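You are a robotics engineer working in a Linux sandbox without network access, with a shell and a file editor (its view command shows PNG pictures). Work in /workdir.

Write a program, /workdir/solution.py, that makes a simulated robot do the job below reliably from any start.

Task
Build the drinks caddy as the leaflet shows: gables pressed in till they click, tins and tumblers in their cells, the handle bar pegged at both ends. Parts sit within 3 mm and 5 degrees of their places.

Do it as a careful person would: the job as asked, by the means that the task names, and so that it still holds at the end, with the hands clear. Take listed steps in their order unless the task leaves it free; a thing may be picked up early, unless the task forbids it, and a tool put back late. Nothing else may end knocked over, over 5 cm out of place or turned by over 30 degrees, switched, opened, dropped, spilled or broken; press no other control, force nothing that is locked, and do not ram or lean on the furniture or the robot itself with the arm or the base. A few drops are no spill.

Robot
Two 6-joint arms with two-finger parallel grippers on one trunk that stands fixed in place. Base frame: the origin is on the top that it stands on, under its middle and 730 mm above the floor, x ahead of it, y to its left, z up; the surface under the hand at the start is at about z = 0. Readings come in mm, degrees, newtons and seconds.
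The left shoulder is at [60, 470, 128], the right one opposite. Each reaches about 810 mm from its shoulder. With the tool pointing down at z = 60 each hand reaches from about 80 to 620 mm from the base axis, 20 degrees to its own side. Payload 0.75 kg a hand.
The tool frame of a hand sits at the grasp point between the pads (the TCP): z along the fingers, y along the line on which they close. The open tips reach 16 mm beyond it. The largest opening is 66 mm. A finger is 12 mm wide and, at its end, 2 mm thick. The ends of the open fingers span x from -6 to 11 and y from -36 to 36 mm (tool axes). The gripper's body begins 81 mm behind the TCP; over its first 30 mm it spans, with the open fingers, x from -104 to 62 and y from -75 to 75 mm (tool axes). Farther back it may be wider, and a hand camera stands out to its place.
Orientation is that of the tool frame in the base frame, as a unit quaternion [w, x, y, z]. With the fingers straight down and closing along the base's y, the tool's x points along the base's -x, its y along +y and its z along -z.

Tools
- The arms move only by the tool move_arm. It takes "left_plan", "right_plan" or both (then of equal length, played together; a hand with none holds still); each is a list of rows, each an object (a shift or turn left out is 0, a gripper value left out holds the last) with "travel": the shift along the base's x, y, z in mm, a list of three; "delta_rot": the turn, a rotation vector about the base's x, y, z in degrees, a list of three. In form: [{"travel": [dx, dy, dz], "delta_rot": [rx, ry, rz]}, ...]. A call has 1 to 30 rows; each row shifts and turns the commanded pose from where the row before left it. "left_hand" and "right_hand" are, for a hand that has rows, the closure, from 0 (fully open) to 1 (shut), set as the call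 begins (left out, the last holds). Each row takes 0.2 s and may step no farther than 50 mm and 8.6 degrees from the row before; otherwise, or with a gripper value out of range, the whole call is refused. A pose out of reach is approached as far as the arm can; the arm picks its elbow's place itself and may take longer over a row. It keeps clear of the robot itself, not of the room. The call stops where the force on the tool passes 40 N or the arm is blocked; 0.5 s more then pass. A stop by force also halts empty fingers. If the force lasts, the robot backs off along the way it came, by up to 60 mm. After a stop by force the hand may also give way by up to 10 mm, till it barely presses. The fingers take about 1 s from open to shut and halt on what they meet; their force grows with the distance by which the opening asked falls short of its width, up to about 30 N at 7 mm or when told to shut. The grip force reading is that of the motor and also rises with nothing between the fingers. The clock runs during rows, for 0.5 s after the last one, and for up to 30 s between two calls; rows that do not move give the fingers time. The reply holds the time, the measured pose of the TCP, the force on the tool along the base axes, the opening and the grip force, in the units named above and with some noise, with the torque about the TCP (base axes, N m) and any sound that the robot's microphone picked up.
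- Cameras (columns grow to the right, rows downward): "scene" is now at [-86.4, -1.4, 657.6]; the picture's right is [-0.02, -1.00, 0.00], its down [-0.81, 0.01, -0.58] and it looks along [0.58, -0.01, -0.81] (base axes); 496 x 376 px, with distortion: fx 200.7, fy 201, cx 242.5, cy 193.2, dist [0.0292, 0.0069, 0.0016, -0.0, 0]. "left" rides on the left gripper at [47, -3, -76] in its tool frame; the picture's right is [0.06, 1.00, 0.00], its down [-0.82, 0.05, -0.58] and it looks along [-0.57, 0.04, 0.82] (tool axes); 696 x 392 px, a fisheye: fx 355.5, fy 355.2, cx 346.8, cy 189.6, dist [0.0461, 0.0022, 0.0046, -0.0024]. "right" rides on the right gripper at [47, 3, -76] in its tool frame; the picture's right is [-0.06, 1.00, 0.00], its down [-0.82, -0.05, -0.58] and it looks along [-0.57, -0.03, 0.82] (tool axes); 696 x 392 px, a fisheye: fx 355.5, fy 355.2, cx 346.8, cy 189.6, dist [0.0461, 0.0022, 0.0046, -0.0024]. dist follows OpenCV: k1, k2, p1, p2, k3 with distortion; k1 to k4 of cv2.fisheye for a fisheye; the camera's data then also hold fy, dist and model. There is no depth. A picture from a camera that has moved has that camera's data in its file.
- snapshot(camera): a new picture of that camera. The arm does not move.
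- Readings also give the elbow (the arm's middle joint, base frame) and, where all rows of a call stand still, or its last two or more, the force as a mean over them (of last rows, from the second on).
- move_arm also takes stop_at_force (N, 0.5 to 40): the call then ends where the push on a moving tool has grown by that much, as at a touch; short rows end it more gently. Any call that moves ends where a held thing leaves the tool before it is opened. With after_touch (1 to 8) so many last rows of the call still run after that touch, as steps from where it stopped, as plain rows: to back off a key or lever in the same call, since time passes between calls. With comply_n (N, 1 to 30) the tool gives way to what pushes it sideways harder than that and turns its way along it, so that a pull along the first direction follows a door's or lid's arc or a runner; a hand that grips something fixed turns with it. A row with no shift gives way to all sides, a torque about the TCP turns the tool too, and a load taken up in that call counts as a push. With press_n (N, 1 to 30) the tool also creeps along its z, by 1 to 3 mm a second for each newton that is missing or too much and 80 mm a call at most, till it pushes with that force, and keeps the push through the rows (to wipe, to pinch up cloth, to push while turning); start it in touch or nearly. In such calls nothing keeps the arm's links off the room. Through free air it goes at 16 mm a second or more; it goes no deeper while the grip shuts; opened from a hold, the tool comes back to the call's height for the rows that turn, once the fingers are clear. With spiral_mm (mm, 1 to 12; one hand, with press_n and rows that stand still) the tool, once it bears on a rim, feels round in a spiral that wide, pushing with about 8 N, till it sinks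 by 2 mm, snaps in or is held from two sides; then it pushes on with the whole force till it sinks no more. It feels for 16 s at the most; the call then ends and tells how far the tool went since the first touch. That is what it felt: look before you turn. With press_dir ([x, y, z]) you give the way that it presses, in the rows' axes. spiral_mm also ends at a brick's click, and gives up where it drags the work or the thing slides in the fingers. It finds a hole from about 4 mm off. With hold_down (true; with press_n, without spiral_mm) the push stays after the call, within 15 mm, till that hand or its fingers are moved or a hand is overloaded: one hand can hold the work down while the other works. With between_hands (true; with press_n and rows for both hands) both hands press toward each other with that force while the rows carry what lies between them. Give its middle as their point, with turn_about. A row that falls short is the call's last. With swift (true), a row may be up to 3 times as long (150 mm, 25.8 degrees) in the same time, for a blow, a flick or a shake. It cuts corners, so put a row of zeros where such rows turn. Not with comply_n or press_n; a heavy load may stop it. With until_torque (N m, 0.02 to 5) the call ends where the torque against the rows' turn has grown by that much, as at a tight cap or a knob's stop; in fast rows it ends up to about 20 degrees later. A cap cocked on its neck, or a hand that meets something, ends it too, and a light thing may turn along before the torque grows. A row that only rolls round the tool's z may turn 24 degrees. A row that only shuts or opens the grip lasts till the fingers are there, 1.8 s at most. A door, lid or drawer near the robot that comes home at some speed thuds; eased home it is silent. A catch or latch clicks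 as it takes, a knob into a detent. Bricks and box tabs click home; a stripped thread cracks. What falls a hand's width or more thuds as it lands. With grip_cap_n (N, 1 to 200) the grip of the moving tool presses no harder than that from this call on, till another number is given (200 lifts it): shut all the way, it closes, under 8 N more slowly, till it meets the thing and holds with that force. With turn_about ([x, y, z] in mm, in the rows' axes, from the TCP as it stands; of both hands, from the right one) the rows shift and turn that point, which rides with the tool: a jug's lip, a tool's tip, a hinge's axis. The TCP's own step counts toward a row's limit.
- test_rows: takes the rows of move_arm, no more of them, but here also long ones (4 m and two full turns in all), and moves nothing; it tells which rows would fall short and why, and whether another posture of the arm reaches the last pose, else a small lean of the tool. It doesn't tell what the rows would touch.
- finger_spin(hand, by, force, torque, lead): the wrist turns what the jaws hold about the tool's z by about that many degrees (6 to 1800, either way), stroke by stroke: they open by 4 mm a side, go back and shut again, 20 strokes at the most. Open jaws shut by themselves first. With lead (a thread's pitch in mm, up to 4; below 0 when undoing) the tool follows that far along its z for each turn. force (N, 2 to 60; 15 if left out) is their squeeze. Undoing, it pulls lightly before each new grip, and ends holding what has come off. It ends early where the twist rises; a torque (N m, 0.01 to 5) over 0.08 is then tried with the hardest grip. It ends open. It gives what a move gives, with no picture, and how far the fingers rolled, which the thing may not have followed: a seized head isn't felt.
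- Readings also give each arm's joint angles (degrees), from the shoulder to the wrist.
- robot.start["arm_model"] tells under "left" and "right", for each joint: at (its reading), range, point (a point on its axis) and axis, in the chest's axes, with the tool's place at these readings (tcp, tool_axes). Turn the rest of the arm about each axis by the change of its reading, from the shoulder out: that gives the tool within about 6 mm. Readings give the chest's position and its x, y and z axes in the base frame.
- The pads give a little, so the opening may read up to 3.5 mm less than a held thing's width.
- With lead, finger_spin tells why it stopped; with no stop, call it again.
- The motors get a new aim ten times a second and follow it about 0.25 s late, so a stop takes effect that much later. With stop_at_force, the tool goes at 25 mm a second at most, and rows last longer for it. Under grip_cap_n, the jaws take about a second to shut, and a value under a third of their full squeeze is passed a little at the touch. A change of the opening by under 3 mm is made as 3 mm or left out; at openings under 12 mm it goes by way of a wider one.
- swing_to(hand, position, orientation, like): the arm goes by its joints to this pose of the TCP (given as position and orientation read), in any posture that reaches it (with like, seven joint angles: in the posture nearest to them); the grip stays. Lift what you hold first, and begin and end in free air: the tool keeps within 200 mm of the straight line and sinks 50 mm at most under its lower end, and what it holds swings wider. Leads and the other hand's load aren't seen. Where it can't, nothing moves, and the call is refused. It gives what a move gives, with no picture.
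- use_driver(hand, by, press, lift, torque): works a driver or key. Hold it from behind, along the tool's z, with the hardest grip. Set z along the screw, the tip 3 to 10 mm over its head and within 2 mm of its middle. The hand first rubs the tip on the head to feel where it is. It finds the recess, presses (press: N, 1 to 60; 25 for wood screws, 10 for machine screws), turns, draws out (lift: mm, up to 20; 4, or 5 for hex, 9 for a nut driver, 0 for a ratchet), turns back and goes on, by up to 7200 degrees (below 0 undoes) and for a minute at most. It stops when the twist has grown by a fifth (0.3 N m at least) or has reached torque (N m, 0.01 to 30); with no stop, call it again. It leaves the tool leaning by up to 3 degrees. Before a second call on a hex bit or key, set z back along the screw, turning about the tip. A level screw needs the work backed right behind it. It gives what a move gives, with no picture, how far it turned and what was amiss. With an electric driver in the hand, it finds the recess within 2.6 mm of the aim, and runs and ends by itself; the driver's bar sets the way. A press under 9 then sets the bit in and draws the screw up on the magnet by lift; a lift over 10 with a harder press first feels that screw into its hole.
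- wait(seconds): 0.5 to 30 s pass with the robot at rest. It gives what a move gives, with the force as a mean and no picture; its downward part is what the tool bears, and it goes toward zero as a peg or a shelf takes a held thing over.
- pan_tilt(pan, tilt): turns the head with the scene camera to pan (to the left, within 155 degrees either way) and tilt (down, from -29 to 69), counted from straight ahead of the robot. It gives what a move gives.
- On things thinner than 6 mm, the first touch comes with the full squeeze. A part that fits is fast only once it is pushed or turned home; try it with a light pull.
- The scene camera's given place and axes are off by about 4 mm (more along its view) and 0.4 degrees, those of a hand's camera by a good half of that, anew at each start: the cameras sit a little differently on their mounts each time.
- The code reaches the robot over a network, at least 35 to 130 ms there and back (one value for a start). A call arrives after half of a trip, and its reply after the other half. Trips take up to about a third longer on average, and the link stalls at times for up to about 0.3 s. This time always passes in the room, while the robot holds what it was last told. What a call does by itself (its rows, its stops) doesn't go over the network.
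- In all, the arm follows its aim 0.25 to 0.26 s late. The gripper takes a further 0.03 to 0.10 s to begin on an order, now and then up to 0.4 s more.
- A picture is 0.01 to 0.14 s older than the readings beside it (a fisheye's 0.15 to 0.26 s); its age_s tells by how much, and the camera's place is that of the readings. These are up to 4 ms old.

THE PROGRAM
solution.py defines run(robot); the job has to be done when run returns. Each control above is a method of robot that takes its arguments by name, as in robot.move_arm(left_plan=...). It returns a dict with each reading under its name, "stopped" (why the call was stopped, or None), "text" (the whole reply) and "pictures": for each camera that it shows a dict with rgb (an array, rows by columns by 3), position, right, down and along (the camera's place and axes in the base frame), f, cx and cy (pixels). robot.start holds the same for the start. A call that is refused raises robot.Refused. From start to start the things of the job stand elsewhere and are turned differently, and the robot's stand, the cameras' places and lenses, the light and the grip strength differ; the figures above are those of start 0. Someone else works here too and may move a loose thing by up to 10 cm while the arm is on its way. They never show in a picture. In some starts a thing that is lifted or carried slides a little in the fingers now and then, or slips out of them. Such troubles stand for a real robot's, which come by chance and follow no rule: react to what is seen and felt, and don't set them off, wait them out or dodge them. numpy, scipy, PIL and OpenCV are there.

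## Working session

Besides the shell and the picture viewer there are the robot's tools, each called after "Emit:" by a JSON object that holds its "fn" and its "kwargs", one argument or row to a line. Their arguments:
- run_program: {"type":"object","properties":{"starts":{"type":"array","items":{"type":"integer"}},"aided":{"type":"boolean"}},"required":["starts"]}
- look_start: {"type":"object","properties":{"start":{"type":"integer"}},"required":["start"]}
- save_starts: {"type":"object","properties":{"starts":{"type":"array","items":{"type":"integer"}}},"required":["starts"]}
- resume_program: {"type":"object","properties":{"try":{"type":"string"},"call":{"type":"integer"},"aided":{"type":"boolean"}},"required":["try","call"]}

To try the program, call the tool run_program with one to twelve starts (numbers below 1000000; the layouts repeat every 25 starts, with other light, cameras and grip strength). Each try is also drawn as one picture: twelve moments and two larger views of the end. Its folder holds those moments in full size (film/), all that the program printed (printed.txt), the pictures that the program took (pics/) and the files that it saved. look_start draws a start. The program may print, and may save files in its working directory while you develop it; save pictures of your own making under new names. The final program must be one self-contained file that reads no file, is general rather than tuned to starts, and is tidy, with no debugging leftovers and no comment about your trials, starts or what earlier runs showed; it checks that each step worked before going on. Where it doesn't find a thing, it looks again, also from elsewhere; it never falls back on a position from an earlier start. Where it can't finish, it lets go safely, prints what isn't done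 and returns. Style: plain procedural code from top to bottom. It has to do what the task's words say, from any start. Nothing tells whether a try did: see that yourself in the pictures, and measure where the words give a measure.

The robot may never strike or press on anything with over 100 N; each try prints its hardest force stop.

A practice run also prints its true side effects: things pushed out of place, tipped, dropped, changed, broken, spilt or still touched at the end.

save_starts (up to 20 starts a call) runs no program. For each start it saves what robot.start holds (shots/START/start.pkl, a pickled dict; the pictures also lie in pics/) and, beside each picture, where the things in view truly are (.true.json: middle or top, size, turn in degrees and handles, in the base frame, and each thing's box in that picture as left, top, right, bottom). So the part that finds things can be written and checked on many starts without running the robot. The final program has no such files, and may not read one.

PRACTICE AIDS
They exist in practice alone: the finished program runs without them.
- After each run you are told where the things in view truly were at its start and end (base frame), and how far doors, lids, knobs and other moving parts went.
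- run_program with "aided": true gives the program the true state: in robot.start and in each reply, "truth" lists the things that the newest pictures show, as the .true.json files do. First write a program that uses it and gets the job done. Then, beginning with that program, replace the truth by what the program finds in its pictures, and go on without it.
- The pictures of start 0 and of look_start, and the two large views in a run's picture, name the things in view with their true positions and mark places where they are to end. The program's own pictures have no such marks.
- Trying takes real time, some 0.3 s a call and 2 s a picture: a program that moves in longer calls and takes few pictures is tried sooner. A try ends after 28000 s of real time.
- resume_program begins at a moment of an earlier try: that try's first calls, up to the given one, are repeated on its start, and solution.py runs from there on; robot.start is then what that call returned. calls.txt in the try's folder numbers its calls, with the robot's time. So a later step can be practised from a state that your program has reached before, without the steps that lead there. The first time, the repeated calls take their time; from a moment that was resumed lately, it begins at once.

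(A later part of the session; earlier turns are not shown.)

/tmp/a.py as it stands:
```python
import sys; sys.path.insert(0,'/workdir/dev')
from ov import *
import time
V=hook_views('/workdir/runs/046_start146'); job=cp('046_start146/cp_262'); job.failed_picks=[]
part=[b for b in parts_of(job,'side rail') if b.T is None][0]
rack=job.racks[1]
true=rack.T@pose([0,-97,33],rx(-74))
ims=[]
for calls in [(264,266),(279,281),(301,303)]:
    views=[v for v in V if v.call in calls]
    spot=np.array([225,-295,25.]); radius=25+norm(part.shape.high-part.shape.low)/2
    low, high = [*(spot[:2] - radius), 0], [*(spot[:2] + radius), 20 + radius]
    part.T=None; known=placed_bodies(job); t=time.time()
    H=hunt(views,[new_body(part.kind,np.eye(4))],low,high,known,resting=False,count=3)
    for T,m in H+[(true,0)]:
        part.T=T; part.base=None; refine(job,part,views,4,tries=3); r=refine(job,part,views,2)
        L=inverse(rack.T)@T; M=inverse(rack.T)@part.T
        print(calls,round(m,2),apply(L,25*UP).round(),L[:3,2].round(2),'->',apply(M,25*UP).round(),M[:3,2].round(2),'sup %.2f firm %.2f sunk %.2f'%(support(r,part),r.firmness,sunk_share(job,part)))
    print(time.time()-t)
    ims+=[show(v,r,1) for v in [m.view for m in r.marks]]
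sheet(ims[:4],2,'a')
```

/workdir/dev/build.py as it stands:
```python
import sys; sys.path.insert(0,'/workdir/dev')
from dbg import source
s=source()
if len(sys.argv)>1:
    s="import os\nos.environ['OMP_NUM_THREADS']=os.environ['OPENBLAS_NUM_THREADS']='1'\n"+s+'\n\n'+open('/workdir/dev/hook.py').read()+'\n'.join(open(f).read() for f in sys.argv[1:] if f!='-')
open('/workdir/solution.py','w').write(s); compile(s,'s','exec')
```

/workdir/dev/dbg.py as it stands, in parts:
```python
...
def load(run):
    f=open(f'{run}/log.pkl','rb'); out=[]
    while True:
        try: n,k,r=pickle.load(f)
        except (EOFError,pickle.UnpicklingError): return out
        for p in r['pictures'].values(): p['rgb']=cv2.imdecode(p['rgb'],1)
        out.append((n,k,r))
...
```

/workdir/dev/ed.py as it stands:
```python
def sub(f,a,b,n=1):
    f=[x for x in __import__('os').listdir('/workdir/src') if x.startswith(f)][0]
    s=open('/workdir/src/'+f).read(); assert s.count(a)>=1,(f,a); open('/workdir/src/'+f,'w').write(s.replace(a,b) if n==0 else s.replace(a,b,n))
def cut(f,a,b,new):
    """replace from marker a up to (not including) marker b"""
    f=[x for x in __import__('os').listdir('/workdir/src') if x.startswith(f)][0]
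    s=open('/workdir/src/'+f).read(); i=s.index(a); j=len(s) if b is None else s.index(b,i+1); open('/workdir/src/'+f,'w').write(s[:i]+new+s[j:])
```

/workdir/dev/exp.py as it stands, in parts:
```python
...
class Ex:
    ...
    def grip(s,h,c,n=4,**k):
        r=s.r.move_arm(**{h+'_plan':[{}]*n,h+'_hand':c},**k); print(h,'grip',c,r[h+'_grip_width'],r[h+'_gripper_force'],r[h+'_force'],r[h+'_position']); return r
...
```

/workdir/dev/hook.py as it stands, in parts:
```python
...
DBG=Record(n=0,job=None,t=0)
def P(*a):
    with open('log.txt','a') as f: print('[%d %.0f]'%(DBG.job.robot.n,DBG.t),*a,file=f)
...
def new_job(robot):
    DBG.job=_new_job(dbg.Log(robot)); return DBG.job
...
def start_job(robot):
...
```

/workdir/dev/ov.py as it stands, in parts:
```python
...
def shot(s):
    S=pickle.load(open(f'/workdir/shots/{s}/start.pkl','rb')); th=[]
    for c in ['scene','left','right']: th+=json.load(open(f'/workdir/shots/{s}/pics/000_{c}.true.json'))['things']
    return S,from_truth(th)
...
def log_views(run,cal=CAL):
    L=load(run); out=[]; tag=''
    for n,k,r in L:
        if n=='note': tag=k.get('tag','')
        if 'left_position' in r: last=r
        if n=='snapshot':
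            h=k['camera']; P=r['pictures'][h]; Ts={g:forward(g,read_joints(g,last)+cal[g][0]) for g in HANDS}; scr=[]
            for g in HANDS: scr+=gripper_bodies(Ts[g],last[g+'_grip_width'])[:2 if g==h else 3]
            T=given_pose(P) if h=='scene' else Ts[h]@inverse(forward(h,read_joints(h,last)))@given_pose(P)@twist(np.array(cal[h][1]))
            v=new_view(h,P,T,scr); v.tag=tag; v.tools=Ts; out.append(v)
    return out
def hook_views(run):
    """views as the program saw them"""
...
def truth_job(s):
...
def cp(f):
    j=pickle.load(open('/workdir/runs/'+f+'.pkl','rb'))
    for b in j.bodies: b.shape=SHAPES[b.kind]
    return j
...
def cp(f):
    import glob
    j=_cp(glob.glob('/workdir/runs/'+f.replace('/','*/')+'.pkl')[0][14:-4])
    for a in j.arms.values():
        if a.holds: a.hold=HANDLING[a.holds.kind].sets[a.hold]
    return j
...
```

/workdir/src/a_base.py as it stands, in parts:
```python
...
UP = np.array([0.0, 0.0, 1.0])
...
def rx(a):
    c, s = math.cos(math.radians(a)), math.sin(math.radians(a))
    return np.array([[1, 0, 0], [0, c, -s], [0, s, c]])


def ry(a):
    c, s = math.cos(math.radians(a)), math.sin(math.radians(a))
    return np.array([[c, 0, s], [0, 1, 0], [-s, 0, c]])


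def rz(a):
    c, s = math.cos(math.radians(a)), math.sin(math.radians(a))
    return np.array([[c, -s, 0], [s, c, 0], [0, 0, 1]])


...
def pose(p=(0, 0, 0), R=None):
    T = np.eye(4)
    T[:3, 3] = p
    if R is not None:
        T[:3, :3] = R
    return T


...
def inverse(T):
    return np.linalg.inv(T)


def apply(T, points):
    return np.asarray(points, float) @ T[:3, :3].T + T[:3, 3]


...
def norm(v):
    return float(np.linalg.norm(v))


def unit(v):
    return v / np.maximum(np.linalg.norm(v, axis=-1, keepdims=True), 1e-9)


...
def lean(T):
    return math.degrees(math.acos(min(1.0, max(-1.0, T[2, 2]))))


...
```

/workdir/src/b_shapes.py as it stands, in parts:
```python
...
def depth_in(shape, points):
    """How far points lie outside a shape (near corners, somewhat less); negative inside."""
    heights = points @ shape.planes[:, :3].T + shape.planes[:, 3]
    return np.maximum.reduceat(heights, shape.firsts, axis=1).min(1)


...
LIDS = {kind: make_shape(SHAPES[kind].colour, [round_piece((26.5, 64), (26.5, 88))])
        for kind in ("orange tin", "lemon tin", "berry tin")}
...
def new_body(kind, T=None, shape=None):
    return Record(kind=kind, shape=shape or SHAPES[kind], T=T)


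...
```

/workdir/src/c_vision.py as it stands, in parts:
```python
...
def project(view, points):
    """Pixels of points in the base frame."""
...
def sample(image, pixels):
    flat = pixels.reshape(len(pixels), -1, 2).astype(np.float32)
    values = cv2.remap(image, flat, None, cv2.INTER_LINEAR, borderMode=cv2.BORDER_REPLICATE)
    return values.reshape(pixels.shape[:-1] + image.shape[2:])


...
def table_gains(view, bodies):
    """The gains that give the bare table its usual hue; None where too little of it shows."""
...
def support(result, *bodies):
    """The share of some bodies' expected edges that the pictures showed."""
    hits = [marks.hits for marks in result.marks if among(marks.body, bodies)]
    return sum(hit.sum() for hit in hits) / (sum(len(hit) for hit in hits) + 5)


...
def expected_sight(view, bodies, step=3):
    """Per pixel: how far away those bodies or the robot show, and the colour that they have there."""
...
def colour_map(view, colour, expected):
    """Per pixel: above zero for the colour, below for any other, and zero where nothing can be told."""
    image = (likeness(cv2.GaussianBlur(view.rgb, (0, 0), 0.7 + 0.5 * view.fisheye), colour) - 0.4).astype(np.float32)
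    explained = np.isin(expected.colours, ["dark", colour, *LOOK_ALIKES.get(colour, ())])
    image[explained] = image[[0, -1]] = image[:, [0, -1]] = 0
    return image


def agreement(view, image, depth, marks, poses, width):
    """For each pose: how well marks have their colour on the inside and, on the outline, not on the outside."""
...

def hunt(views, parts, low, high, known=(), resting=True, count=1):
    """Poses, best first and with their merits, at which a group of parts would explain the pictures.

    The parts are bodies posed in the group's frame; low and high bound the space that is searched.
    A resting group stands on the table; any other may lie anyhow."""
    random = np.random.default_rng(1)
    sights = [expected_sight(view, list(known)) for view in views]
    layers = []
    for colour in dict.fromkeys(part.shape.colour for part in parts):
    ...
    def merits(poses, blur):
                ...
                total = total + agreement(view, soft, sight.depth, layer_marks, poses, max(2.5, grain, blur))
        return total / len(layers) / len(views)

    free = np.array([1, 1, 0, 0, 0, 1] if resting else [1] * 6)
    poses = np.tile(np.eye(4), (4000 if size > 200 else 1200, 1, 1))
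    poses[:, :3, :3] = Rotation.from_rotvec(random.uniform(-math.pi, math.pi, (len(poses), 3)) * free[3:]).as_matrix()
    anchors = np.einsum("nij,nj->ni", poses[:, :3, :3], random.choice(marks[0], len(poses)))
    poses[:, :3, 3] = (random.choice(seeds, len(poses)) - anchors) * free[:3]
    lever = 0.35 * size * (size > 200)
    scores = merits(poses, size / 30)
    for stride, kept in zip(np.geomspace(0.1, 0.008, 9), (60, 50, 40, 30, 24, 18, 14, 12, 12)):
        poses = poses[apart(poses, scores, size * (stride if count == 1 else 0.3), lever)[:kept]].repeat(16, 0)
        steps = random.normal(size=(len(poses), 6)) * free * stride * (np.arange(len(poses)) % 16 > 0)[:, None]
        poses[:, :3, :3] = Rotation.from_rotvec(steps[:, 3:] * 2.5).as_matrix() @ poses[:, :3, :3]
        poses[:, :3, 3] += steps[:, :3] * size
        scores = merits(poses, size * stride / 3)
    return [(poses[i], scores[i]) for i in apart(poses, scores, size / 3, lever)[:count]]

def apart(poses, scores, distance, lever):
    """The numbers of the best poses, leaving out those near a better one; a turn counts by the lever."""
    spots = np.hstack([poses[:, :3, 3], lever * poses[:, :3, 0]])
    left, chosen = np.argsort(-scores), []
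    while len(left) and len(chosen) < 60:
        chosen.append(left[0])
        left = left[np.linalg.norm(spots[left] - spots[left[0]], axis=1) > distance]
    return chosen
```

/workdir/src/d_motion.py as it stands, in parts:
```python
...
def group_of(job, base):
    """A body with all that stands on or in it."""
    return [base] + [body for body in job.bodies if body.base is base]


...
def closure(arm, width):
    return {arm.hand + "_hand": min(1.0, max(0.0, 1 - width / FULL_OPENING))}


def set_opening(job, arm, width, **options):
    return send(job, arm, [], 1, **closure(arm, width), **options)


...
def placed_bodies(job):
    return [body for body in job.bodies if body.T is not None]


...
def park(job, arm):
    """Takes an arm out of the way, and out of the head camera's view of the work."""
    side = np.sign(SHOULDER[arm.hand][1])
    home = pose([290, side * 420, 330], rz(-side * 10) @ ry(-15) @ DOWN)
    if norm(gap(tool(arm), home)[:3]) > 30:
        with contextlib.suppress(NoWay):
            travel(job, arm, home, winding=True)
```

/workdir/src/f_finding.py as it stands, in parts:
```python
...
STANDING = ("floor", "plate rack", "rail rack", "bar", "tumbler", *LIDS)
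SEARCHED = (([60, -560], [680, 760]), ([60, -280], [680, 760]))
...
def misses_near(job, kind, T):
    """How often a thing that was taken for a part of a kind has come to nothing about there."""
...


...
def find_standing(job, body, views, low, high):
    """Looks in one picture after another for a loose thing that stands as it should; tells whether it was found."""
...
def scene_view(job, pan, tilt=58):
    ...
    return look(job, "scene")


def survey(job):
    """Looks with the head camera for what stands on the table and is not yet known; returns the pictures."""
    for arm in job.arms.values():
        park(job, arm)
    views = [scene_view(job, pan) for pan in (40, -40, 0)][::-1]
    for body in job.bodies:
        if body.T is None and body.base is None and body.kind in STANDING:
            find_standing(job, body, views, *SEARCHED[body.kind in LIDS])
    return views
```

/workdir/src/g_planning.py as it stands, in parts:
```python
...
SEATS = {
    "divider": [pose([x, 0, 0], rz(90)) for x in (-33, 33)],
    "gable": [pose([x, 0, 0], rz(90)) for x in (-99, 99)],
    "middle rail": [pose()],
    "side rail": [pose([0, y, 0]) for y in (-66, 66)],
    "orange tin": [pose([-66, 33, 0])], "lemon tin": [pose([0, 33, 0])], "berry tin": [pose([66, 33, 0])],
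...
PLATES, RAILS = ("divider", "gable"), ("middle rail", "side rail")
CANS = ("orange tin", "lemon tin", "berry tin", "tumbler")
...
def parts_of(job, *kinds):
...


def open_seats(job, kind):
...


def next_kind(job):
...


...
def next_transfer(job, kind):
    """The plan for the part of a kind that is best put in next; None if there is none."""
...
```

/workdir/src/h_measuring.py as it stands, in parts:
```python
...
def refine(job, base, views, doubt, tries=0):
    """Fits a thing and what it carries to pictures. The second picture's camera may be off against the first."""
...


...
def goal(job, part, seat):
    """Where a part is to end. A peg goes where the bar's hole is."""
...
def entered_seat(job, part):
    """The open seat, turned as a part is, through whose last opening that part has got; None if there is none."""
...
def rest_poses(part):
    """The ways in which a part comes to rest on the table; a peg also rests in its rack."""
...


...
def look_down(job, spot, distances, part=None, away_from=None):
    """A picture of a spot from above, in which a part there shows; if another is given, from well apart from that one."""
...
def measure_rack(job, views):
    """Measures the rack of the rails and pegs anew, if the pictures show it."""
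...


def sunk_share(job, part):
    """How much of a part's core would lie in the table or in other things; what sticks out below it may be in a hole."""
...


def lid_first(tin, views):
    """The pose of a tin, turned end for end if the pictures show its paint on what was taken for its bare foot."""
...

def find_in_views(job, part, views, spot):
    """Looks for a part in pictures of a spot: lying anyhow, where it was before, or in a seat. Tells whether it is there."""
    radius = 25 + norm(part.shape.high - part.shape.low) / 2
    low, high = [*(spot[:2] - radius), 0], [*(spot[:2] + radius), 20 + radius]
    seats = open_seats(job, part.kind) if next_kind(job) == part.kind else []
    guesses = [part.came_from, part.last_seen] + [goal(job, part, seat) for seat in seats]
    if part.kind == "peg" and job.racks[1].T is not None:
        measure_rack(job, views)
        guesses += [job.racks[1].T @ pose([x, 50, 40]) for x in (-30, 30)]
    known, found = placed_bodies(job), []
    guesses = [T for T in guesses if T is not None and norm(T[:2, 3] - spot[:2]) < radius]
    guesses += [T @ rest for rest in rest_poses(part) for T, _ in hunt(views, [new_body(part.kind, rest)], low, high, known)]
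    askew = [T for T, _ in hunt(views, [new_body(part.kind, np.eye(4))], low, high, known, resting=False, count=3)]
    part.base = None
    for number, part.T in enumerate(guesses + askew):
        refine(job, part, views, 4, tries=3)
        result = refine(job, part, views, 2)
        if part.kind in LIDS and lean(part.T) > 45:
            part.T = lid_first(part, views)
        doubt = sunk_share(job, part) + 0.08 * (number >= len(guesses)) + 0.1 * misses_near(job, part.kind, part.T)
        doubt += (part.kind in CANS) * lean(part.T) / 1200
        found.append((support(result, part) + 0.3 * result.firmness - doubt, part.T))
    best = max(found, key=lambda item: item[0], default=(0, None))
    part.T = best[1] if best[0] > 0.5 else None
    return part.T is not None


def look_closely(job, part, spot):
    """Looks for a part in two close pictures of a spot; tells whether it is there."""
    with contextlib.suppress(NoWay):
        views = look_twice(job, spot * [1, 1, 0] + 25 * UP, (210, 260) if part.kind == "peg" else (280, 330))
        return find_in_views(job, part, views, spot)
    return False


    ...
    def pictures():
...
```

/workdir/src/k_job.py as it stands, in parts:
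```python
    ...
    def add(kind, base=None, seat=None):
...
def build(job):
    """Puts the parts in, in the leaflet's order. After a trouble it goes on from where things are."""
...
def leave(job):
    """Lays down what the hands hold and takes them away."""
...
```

View /workdir/v/a.png

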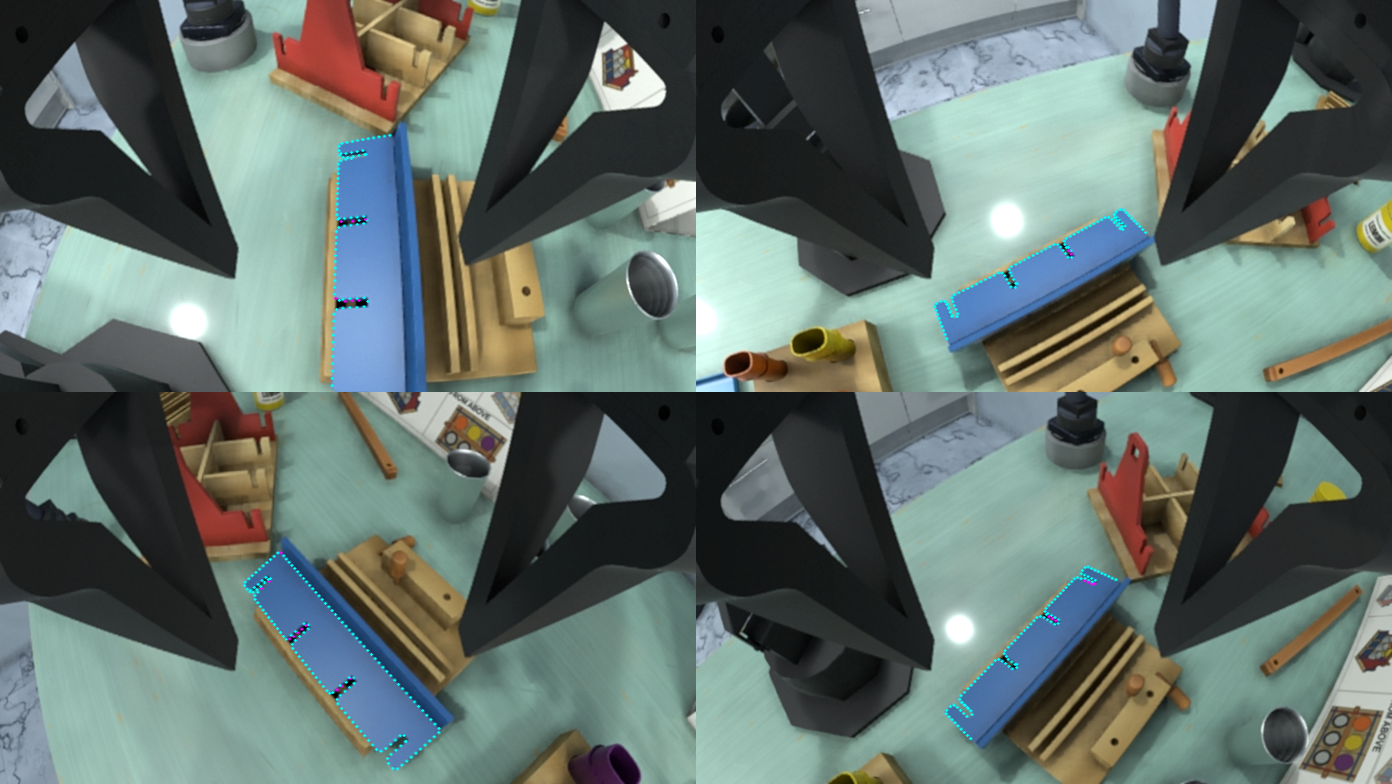

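```bash
cd /workdir && cat > /tmp/e.py <<'E'
import sys; sys.path.insert(0,'/workdir/dev')
from ed import *
cut('c_','    lever = 0.35 * size * (size > 200)','def apart','''    middle, lever = marks[0].mean(0), 0.35 * size * (size > 200)
    radii = np.sqrt(marks[0].var(0).sum() - marks[0].var(0))
    scores = merits(poses, size / 30)
    for stride, kept in zip(np.geomspace(0.1, 0.008, 9 if resting else 12), (60, 50, 40, 30, 24, 18, 14, *[12] * 5)):
        poses = poses[apart(poses, scores, size * (stride if count == 1 else 0.3), lever)[:kept]].repeat(16, 0)
        ranks = np.arange(len(poses))[:, None] % 16
        steps = random.normal(size=(len(poses), 6)) * free * stride * size * (ranks > 0)
        turns = Rotation.from_rotvec(np.where(ranks == np.arange(1, 4) * (not resting) - resting, math.pi, 0))
        R = poses[:, :3, :3] @ (turns * Rotation.from_rotvec(0.75 * steps[:, 3:] / radii)).as_matrix()
        poses[:, :3, 3] += steps[:, :3] + (poses[:, :3, :3] - R) @ middle
        poses[:, :3, :3] = R
        scores = merits(poses, size * stride / 3)
    return [(poses[i], scores[i]) for i in apart(poses, scores, size / 3, lever)[:count]]


''')
E
python /tmp/e.py; python /tmp/a.py
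```

```text
(264, 266) 0.3 [ 10. -39. 165.] [-0.98  0.06  0.2 ] -> [ 13. -40. 171.] [-0.98  0.04  0.21] sup 0.17 firm 0.01 sunk 0.00
(264, 266) 0.3 [-33. -44. 141.] [ 0.9  -0.29 -0.33] -> [-31. -41. 139.] [ 0.9  -0.29 -0.32] sup 0.06 firm 0.01 sunk 0.00
(264, 266) 0.28 [-116.  -74.    6.] [-0.56  0.71  0.43] -> [-118.  -77.    8.] [-0.56  0.71  0.43] sup 0.08 firm 0.02 sunk 0.43
(264, 266) 0 [  0. -73.  40.] [0.   0.96 0.28] -> [  1. -68.  35.] [0.   0.96 0.27] sup 0.93 firm 0.85 sunk 0.00
2.7394750118255615
(279, 281) 0.35 [  3. -69.  41.] [0.01 0.83 0.55] -> [  1. -70.  36.] [0.   0.93 0.38] sup 0.91 firm 0.73 sunk 0.00
(279, 281) 0.29 [ 43. -46. 150.] [ 0.95 -0.1  -0.29] -> [ 41. -51. 151.] [ 0.95 -0.1  -0.29] sup 0.14 firm 0.01 sunk 0.00
(279, 281) 0.28 [-111.  -71.   -6.] [ 0.77  0.36 -0.52] -> [-112.  -72.   -5.] [ 0.77  0.37 -0.52] sup 0.12 firm 0.01 sunk 0.51
(279, 281) 0 [  0. -73.  40.] [0.   0.96 0.28] -> [  1. -69.  34.] [0.   0.96 0.27] sup 0.92 firm 0.86 sunk 0.00
2.7622227668762207
(301, 303) 0.25 [-42. -92.  67.] [ 0.22 -0.09  0.97] -> [-41. -93.  63.] [ 0.17 -0.06  0.98] sup 0.29 firm 0.06 sunk 0.00
(301, 303) 0.24 [ 20. -73.  39.] [-0.15 -0.65 -0.75] -> [ 15. -72.  54.] [-0.1  -0.72 -0.69] sup 0.31 firm 0.04 sunk 0.00
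(301, 303) 0.23 [ 14. -71.  58.] [ 0.23 -0.67  0.7 ] -> [ 16. -67.  63.] [ 0.27 -0.68  0.68] sup 0.16 firm 0.02 sunk 0.00
(301, 303) 0 [  0. -73.  40.] [0.   0.96 0.28] -> [  1. -69.  33.] [0.   0.96 0.27] sup 0.92 firm 0.83 sunk 0.00
2.8475005626678467
```

```bash
cd /workdir && cp bak/src_ctx13_start/c_vision.py /tmp/c_old.py && cat > /tmp/e.py <<'E'
import sys; sys.path.insert(0,'/workdir/dev')
from ed import *
cut('c_','def hunt(','def apart','''def likely_spots(views, images, low, high, random):
    """Random points of a space at which the pictures show a colour."""
    spots = random.uniform(low, high, (300, 200, 3))
    votes = np.array([sample(image, project(view, spots)) for view, image in zip(views, images)])
    return spots[(votes.min(0) > -0.1) & (votes.sum(0) > 0.15 * min(2, len(views)))]


def evolve(points, seeds, merits, free, count, random):
    """The best poses, with their merits, that come of laying a thing's points on seeds and varying the better poses."""
    middle, size, radii = points.mean(0), norm(np.ptp(points, axis=0)), np.sqrt(points.var(0).sum() - points.var(0))
    lever, tumbles = 0.35 * size * (size > 200), free.all()
    poses = np.tile(np.eye(4), ((4000 if size > 200 else 1200) * (1 + 2 * tumbles), 1, 1))
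    poses[:, :3, :3] = Rotation.from_rotvec(random.uniform(-math.pi, math.pi, (len(poses), 3)) * free[3:]).as_matrix()
    anchors = np.einsum("nij,nj->ni", poses[:, :3, :3], random.choice(points, len(poses)))
    poses[:, :3, 3] = (random.choice(seeds, len(poses)) - anchors) * free[:3]
    scores = merits(poses, size / 30)
    for stride, kept in zip(np.geomspace(0.1, 0.008, 9 + 9 * tumbles), (60, 50, 40, 30, 24, 18, 14, *[12] * 11)):
        poses = poses[apart(poses, scores, size * (stride if count == 1 else 0.3), lever)[:kept]].repeat(16, 0)
        ranks = np.arange(len(poses))[:, None] % 16
        steps = random.normal(size=(len(poses), 6)) * free * stride * size * (ranks > 0)
        flips = Rotation.from_rotvec(math.pi * tumbles * (ranks == [1, 2, 3]))
        R = poses[:, :3, :3] @ (flips * Rotation.from_rotvec(0.75 * steps[:, 3:] / radii)).as_matrix()
        poses[:, :3, 3] += steps[:, :3] + (poses[:, :3, :3] - R) @ middle
        poses[:, :3, :3] = R
        scores = merits(poses, size * stride / 3)
    return [(poses[i], scores[i]) for i in apart(poses, scores, size / 3, lever)[:count]]


def softened(view, image, spot, blur):
    return cv2.GaussianBlur(image, (0, 0), max(0.3, blur * view.focus[0] / norm(spot - view.T[:3, 3])))


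def hunt(views, parts, low, high, known, count=1):
    """Poses on the table, best first and with their merits, at which a group of parts would explain the pictures.

    The parts are bodies posed in the group's frame; low and high bound the space that is searched."""
    def merits(poses, blur):
        return np.mean([agreement(view, softened(view, image, poses[0, :3, 3], blur), sight.depth, marks, poses,
                                  max(2.5, norm(poses[0, :3, 3] - view.T[:3, 3]) / view.focus[0], blur))
                        for marks, images in layers for view, image, sight in zip(views, images, sights)], axis=0)

    random, sights, layers = np.random.default_rng(1), [expected_sight(view, known) for view in views], []
    for colour in dict.fromkeys(part.shape.colour for part in parts):
        marks = np.hstack([[apply(part.T, part.shape.marks)]
                           + [way @ part.T[:3, :3].T for way in (part.shape.along, part.shape.one, part.shape.two)]
                           for part in parts if part.shape.colour == colour])
        layers.append((marks[:, random.permutation(marks.shape[1])[:130]],
                       [colour_map(view, colour, sight) for view, sight in zip(views, sights)]))
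    seeds = likely_spots(views, layers[0][1], low, high, random)
    return evolve(layers[0][0][0], seeds, merits, np.array([1, 1, 0, 0, 0, 1]), count, random) if len(seeds) else []


def hunt_fallen(views, shape, low, high, known, count, random):
    """Poses of any kind, best first, at which a part would cover most of its colour and least of any other."""
    def merits(poses, blur):
        points = core @ np.swapaxes(poses[:, :3, :3], 1, 2) + poses[:, None, :3, 3]
        total = -np.maximum(0, -points[..., 2].min(1)) / 30 - np.maximum(0, points[..., 2].min(1) - 60) / 100
        for view, image, sight in zip(views, images, sights):
            rays, pixels = points - view.T[:3, 3], project(view, points)
            distances = np.linalg.norm(rays, axis=2)
            shown = sample(softened(view, image, poses[0, :3, 3], blur), pixels) * (distances < sample(sight.depth, pixels) + 8)
            total += (shown * (np.abs(rays @ poses[:, :3, :3]) @ unit(1 / extent)) * 300 ** 2 / distances ** 3).mean(1)
        return total

    extent, sights = shape.high - shape.low, [expected_sight(view, known) for view in views]
    core = random.uniform(shape.low, shape.high, (1000, 3))
    core = core[depth_in(shape, core) < 0][:150]
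    images = [colour_map(view, shape.colour, sight) for view, sight in zip(views, sights)]
    seeds = likely_spots(views, images, low, high, random)
    return [T for T, _ in evolve(core, seeds, merits, np.ones(6), count, random)] if len(seeds) else []


''')
sub('h_','''    askew = [T for T, _ in hunt(views, [new_body(part.kind, np.eye(4))], low, high, known, resting=False, count=3)]
''','''    askew = hunt_fallen(views, part.shape, low, high, known, 4, np.random.default_rng(2))
''')
E
python /tmp/e.py; sed -i 's/H=hunt(views.*/H=[(T,0) for T in hunt_fallen(views,part.shape,low,high,known,4,np.random.default_rng(2))]; print(time.time()-t)/' /tmp/a.py; python /tmp/a.py; grep -n "hunt(" src/*.py | cut -c1-150
```

```text
1.7342321872711182
(264, 266) 0 [ 73. -72. 160.] [ 0.85 -0.2  -0.48] -> [ 73. -72. 159.] [ 0.86 -0.21 -0.47] sup 0.01 firm 0.00 sunk 0.00
(264, 266) 0 [ -2. -63.  62.] [ 0.13 -0.94 -0.31] -> [ -2. -66.  55.] [ 0.09 -0.95 -0.29] sup 0.31 firm 0.07 sunk 0.00
(264, 266) 0 [  3. -64.  46.] [ 0.1  -0.98 -0.19] -> [  1. -68.  37.] [ 0.01 -0.97 -0.23] sup 0.52 firm 0.17 sunk 0.00
(264, 266) 0 [ 66. -59.  65.] [-0.11 -0.96 -0.27] -> [ 68. -61.  62.] [-0.02 -0.97 -0.25] sup 0.22 firm 0.03 sunk 0.00
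(264, 266) 0 [  0. -73.  40.] [0.   0.96 0.28] -> [  1. -68.  35.] [0.   0.96 0.27] sup 0.93 firm 0.85 sunk 0.00
2.889195203781128
1.5328733921051025
(279, 281) 0 [ -0. -72.  34.] [-0.04  0.86  0.51] -> [  1. -70.  36.] [0.   0.93 0.36] sup 0.92 firm 0.78 sunk 0.00
(279, 281) 0 [ -0. -70.  37.] [ 0.01 -0.89 -0.45] -> [  1. -69.  34.] [-0.   -0.94 -0.33] sup 0.61 firm 0.23 sunk 0.00
(279, 281) 0 [ 32. -62.  63.] [-0.13 -0.89 -0.43] -> [ 30. -64.  59.] [-0.18 -0.89 -0.42] sup 0.26 firm 0.04 sunk 0.00
(279, 281) 0 [-41. -68.  43.] [ 0.22 -0.9  -0.37] -> [-31. -68.  40.] [ 0.23 -0.9  -0.37] sup 0.21 firm 0.06 sunk 0.02
(279, 281) 0 [  0. -73.  40.] [0.   0.96 0.28] -> [  1. -69.  34.] [0.   0.96 0.27] sup 0.92 firm 0.86 sunk 0.00
2.656118154525757
1.5210890769958496
(301, 303) 0 [  9. -75.  43.] [0.08 0.82 0.56] -> [  1. -70.  37.] [0.01 0.91 0.42] sup 0.88 firm 0.60 sunk 0.00
(301, 303) 0 [  3. -73.  39.] [0.05 0.87 0.49] -> [  1. -70.  35.] [0.   0.92 0.38] sup 0.90 firm 0.63 sunk 0.00
(301, 303) 0 [ -3. -80.  85.] [-0.23 -0.66 -0.72] -> [  2. -78.  84.] [-0.21 -0.66 -0.72] sup 0.25 firm 0.08 sunk 0.00
(301, 303) 0 [  5. -78.  82.] [-0.23 -0.67 -0.7 ] -> [  7. -77.  79.] [-0.21 -0.68 -0.7 ] sup 0.24 firm 0.07 sunk 0.00
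(301, 303) 0 [  0. -73.  40.] [0.   0.96 0.28] -> [  1. -69.  33.] [0.   0.96 0.27] sup 0.92 firm 0.83 sunk 0.00
2.4643170833587646
src/c_vision.py:363:def hunt(views, parts, low, high, known, count=1):
src/e_looking.py:119:        found = hunt([view], [new_body("floor", pose(12 * UP))], floor.T[:3, 3] - reach, floor.T[:3, 3] + reach)
src/f_finding.py:65:    found = hunt(views, parts, [*low[:2], heights.min()], [*high[:2], heights.max()], known, count=count)
src/h_measuring.py:346:    guesses += [T @ rest for rest in rest_poses(part) for T, _ in hunt(views, [new_body(part.kind, rest)], low, high, known)]
```

```bash
cd /workdir && cat > /tmp/e.py <<'E'
import sys; sys.path.insert(0,'/workdir/dev')
from ed import *
cut('h_','def find_in_views','def look_closely','''def try_pose(job, part, views, T, doubt):
    """Fits a part to pictures, beginning at a pose; returns how well it shows there, less some doubt, and the pose."""
    part.T = T
    refine(job, part, views, 4, tries=3)
    result = refine(job, part, views, 2)
    if part.kind in LIDS and lean(part.T) > 45:
        part.T = lid_first(part, views)
    doubt += sunk_share(job, part) + 0.1 * misses_near(job, part.kind, part.T) + (part.kind in CANS) * lean(part.T) / 1200
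    return Record(score=support(result, part) + 0.3 * result.firmness - doubt, T=part.T)


def find_in_views(job, part, views, spot):
    """Looks for a part in pictures of a spot: lying anyhow, where it was before, or in a seat. Tells whether it is there."""
    radius = 25 + norm(part.shape.high - part.shape.low) / 2
    low, high = [*(spot[:2] - radius), 0], [*(spot[:2] + radius), 20 + radius]
    seats = open_seats(job, part.kind) if next_kind(job) == part.kind else []
    guesses = [part.came_from, part.last_seen] + [goal(job, part, seat) for seat in seats]
    if part.kind == "peg" and job.racks[1].T is not None:
        measure_rack(job, views)
        guesses += [job.racks[1].T @ pose([x, 50, 40]) for x in (-30, 30)]
    known, middle = placed_bodies(job), pose((part.shape.low + part.shape.high) / 2)
    guesses = [T for T in guesses if T is not None and norm(T[:2, 3] - spot[:2]) < radius]
    guesses += [T @ rest for rest in rest_poses(part) for T, _ in hunt(views, [new_body(part.kind, rest)], low, high, known)]
    part.base = None
    found = [Record(score=0)] + [try_pose(job, part, views, T, 0) for T in guesses]
    found += [try_pose(job, part, views, T, 0.08) for T in hunt_fallen(views, part.shape, low, high, known, 4)]
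    for _ in range(2 * (part.kind in PLATES + RAILS)):
        if 0.2 < (best := max(found, key=lambda item: item.score)).score < 0.9:
            found += [try_pose(job, part, views, best.T @ middle @ pose(R=R) @ inverse(middle), 0.08)
                      for R in (np.eye(3), rx(180), ry(180), rz(180))]
    best = max(found, key=lambda item: item.score)
    part.T = best.T if best.score > 0.5 else None
    return part.T is not None


''')
sub('c_','known, count, random):\n    """Poses of any','known, count):\n    """Poses of any')
sub('c_','''    extent, sights = shape.high - shape.low, [expected_sight(view, known) for view in views]
''','''    random, sights = np.random.default_rng(2), [expected_sight(view, known) for view in views]
    extent = shape.high - shape.low
''')
sub('f_','''def survey(job):
    """Looks with the head camera for what stands on the table and is not yet known; returns the pictures."""
    for arm in job.arms.values():
        park(job, arm)
    views = [scene_view(job, pan) for pan in (40, -40, 0)][::-1]
    for body in job.bodies:
        if body.T is None and body.base is None and body.kind in STANDING:
            find_standing(job, body, views, *SEARCHED[body.kind in LIDS])
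    return views''','''def survey(job):
    """Looks with the head camera for what stands on the table and is not yet known; returns the pictures.

    The caddy, and a rack with parts in it, are also looked for from the hands."""
    for arm in job.arms.values():
        park(job, arm)
    views = [scene_view(job, pan) for pan in (40, -40, 0)][::-1]
    for body in job.bodies:
        if body.T is None and body.base is None and body.kind in STANDING:
            find_standing(job, body, views, *SEARCHED[body.kind in LIDS])
    for body, y in itertools.product([job.floor] + [rack for rack in job.racks if group_of(job, rack)[1:]], (0, 250, -250)):
        if body.T is None:
            with contextlib.suppress(NoWay):
                find_standing(job, body, [look_down(job, np.array([240.0, y, 0]), (400, 450))], *SEARCHED[0])
    return views''')
E
python /tmp/e.py; python dev/lint.py; cat > dev/x_drop.py <<'E'
MOST_TROUBLES=6
DROP=Record(rows=None,done=set(),rng=None,prob=0.5,kinds=list(SEATS))
_take2=take
def take(job,plan):
    if DROP.rng is None: DROP.rng=np.random.default_rng(int(abs(job.robot.start['left_position'][0]*1000+job.robot.start['right_position'][1]*77))%100000)
    if plan.part.kind in DROP.kinds and id(plan.part) not in DROP.done and entered_seat(job,plan.part) is None:
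        DROP.done.add(id(plan.part))
        if DROP.rng.random()<DROP.prob: DROP.rows=int(DROP.rng.integers(3,6) if DROP.rng.random()<.6 else DROP.rng.integers(7,22))
    try: _take2(job,plan)
    except Trouble: DROP.rows=None; raise
_follow=follow
def follow(job,arm,path,still=1,free=True,**o):
    if arm.holds and DROP.rows is not None:
        if len(path)<=DROP.rows: DROP.rows-=len(path)
        else:
            k,DROP.rows=DROP.rows,None
            if k: _follow(job,arm,path[:k],0,False,**o)
            P('DROP',arm.holds.kind,arm.holds.T[:3,3].round())
            _follow(job,arm,path[k:k+3],2,False,**closure(arm,arm.hold.width+7))
            if not(arm.holds.kind=='peg' and 0): set_opening(job,arm,0)
            P('not dropped'); return _follow(job,arm,path[k+3:] or path[-1:],still,False,**o)
    return _follow(job,arm,path,still,free,**o)
_fiv2=find_in_views
def find_in_views(job,part,views,spot):
    th=job.robot.last.get('truth') or []
    if isinstance(th,dict): th=th.get('things') or sum(th.values(),[])
    th=[(t['name'],t['centre'],t['yaw'],t['tilt']) for t in th if part.kind.split()[-1] in t['name'] and part.kind.split()[0] in t['name']]
    if part.last_seen is not None:
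        DROP.n=getattr(DROP,'n',0)+1
        pickle.dump(dict(bodies=[(b.kind,b.T,[i for i,x in enumerate(job.bodies) if x is b.base],b.seat,b.done,b.last_seen,b.came_from) for b in job.bodies],part=[b is part for b in job.bodies].index(True),spot=spot,truth=th,heights=job.heights,walls=job.walls,
            views=[dict(vars(v),rgb=v.rgb.clip(0,255).astype(np.uint8)) for v in views]),open('case_%d.pkl'%(job.robot.n+DBG.off),'wb'))
    r=_fiv2(job,part,views,spot)
    if th: P('  truth',[t[1:] for t in th],'found',r and apply(part.T,(part.shape.low+part.shape.high)/2).round())
    return r
def run(robot):
  try:
    job=start_job(robot); build(job); P('BUILT'); print('BUILT')
  except Exception as e: P(traceback.format_exc()); print('FAILED',repr(e)[:100]); job=DBG.job
  leave(job)
  P('cpu',time.process_time())
E
python dev/build.py dev/x_drop.py; cat dev/dbg.py | head -40; df -h /workdir | tail -1
```

```text
unused ['FINGER', 'FINGERTIP', 'RIM_SECTION', 'angle']
long 
dups []
args sight_floor hunt
import pickle,time,sys,os
import numpy as np, cv2
np.set_printoptions(suppress=True,linewidth=200,precision=2)
class Log:
    def __init__(s,robot):
        s.r=robot; s.f=open('log.pkl','wb'); s.start=robot.start; s.Refused=robot.Refused; s.n=0
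        s.put('start',{},robot.start)
    def put(s,n,k,r):
        r=dict(r); r['pictures']={c:dict(p,rgb=cv2.imencode('.png',p['rgb'],[cv2.IMWRITE_PNG_COMPRESSION,1])[1]) for c,p in r.get('pictures',{}).items()}
        pickle.dump((n,k,r),s.f); s.f.flush()
    def note(s,**k): s.put('note',k,{})
    def __getattr__(s,n):
        def f(**k):
            r=s.last=getattr(s.r,n)(**k); s.put(n,k,r); s.n+=1
            return r
        return f
def load(run):
    f=open(f'{run}/log.pkl','rb'); out=[]
    while True:
        try: n,k,r=pickle.load(f)
        except (EOFError,pickle.UnpicklingError): return out
        for p in r['pictures'].values(): p['rgb']=cv2.imdecode(p['rgb'],1)
        out.append((n,k,r))
def source(parts=None):
    d='/workdir/src/'
    return ''.join(open(d+f).read() for f in sorted(os.listdir(d)) if f.endswith('.py') and (parts is None or f[0] in parts))
def sheet(ims,cols,name,scale=1):
    ims=[cv2.resize(i,None,fx=scale,fy=scale,interpolation=cv2.INTER_AREA if scale<1 else cv2.INTER_CUBIC) for i in ims]
    H=max(i.shape[0] for i in ims); W=max(i.shape[1] for i in ims)
    ims=[np.pad(i,((0,H-i.shape[0]),(0,W-i.shape[1]),(0,0))) for i in ims]
    while len(ims)%cols: ims.append(0*ims[0])
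    cv2.imwrite('/workdir/v/'+name+'.png',np.vstack([np.hstack(ims[i:i+cols]) for i in range(0,len(ims),cols)])[...,::-1])
/dev/vda        252G   18G   64G  22% /
```

```bash
cd /workdir && sed -n 108,135p src/e_looking.py; python - <<'E'
import sys; sys.path.insert(0,'/workdir/dev')
from ed import *
sub('c_','def hunt(views, parts, low, high, known, count=1):','def hunt(views, parts, low, high, known=(), count=1):')
sub('c_','np.random.default_rng(1), [expected_sight(view, known) for','np.random.default_rng(1), [expected_sight(view, list(known)) for')
E
python dev/lint.py; python dev/build.py dev/x_drop.py; cat > /tmp/b.py <<'E'
import sys; sys.path.insert(0,'/workdir/dev')
from ov import *
import time
V=hook_views('/workdir/runs/046_start146'); job=cp('046_start146/cp_262'); job.failed_picks=[]
part=[b for b in parts_of(job,'side rail') if b.T is None][0]; rack=job.racks[1]
for calls in [(264,266),(279,281),(301,303)]:
    views=[v for v in V if v.call in calls]; part.T=None; t=time.time()
    r=find_in_views(job,part,views,np.array([225,-295,25.])); M=inverse(rack.T)@part.T; print(r,apply(M,25*UP).round(),M[:3,2].round(2),time.time()-t)
t=time.time(); p=next_transfer(job,'side rail'); print(p and (p.cost,p.part is part,p.hold.width,p.grip[:3,2:].T),time.time()-t)
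for s in (0,7,13):
    S,B=shot(s); job=new_job(Record(start=S)); v=truth_job(s).view
    print([(b.kind[:5],find_standing(job,b,[v],*SEARCHED[b.kind in LIDS]) and round(min(norm((x.T-b.T)[:3,3]) for x in B if x.kind==b.kind))) for b in job.bodies if b.base is None and b.kind in STANDING])
E
python /tmp/b.py
```

```text
    result = fit([bare], tips, tips, [error], (20, 5, 3))
    if min(support(result, tip) for tip in tips) < 0.3:
        return None
    return new_sight(arm, None, inverse(tool(arm)) @ bare.T, error, result, [0.4, 0.25, 0.4, 0.15, 0.15, 0.15])


def sight_floor(job, arm, view, rough):
    """Measures the hand camera's pose against the floor; None if the floor does not show well."""
    floor = job.floor
    if rough:
        reach = np.array([170, 170, 0])
        found = hunt([view], [new_body("floor", pose(12 * UP))], floor.T[:3, 3] - reach, floor.T[:3, 3] + reach)
        if not found:
            return None
        seen = min((found[0][0] @ pose(12 * UP, rz(half)) for half in (0, 180)), key=lambda T: norm(gap(T, floor.T)[3:]))
        if norm(gap(seen, floor.T)[3:]) < 12:
            view.T = floor.T @ inverse(seen) @ view.T
            for screen in view.screens:
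                screen.T = floor.T @ inverse(seen) @ screen.T
    error = freedom([8, 8, 8, 3, 3, 3], views=[view], frame=floor.T)
    result = fit([view], [floor], placed_bodies(job), [error], (20, 8, 3, 3))
    if support(result, floor) < 0.55:
        return None
    return new_sight(arm, arm.q, inverse(floor.T) @ view.T, error, result, [0.2, 0.2, 0.2, 0.05, 0.05, 0.05])


def solve_calibration(job, sights):
    start = job.floor.T
unused ['FINGER', 'FINGERTIP', 'RIM_SECTION', 'angle']
long 
dups []
True [  1. -68.  34.] [0.   0.97 0.26] 9.985697746276855
True [  1. -70.  36.] [0.   0.93 0.36] 8.237752437591553
True [  1. -70.  35.] [0.   0.92 0.38] 8.84169340133667
None 2.1323468685150146
[('floor', 153), ('plate', 13), ('rail ', False), ('bar', False), ('orang', False), ('lemon', False), ('berry', 12), ('tumbl', 18), ('tumbl', 19), ('tumbl', False)]
[('floor', 161), ('plate', 4), ('rail ', 8), ('bar', False), ('orang', False), ('lemon', False), ('berry', 7), ('tumbl', 6), ('tumbl', False), ('tumbl', False)]
[('floor', 571), ('plate', 8), ('rail ', False), ('bar', False), ('orang', 11), ('lemon', 12), ('berry', 10), ('tumbl', 13), ('tumbl', False), ('tumbl', False)]
```

```bash
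cd /workdir && cat > dev/findtest.py <<'E'
import sys; sys.path.insert(0,'/workdir/dev')
import dbg
if len(sys.argv)>1 and sys.argv[1]=='old':
    import os; dbg.source=lambda parts=None:''.join(open('/workdir/bak/src_ctx13_start/'+f).read() for f in sorted(os.listdir('/workdir/bak/src_ctx13_start')) if f.endswith('.py'))
from ov import *
import glob,time
cv2.setNumThreads(1)
def first_views(run):
    import dbg,itertools
    f=open(run+'/log.pkl','rb'); L=[]
    for _ in range(24):
        n,k,r=pickle.load(f)
        for p in r.get('pictures',{}).values(): p['rgb']=cv2.imdecode(p['rgb'],1)
        L.append((n,k,r))
    global load
    import ov; ov.load=lambda run:L
    return L[0][2],hook_views(run)[:3][::-1]
runs={int(d.split('start')[1])%25:d for d in sorted(glob.glob('/workdir/runs/04[1-6]_start*')) if '044_' not in d}
t=time.time()
for lay,d in sorted(runs.items()):
    S,V=first_views(d); _,B=shot(lay); job=new_job(Record(start=S))
    for v in V:
        v.rgb=v.raw['rgb'].astype(np.float32); g=table_gains(v,[]); v.rgb*=g
    r=[(b.kind[:5],find_standing(job,b,V,*SEARCHED[b.kind in LIDS]) and round(min([norm((x.T-b.T)[:3,3]) for x in B if x.kind==b.kind]+[-1]*(not any(x.kind==b.kind for x in B))))) for b in job.bodies if b.base is None and b.kind in STANDING]
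    bad=[x for x in r if x[1] is False or x[1]>16]
    if bad: print(d[-12:],bad)
print(len(runs),time.time()-t)
E
(python dev/findtest.py old > /tmp/old.txt 2>&1 &); python dev/findtest.py; sleep 5; echo OLD; cat /tmp/old.txt
```

```text
045_start134 [('tumbl', 19)]
046_start144 [('bar', 17), ('orang', 17), ('tumbl', 17), ('tumbl', 18)]
25 284.2226276397705
OLD
```

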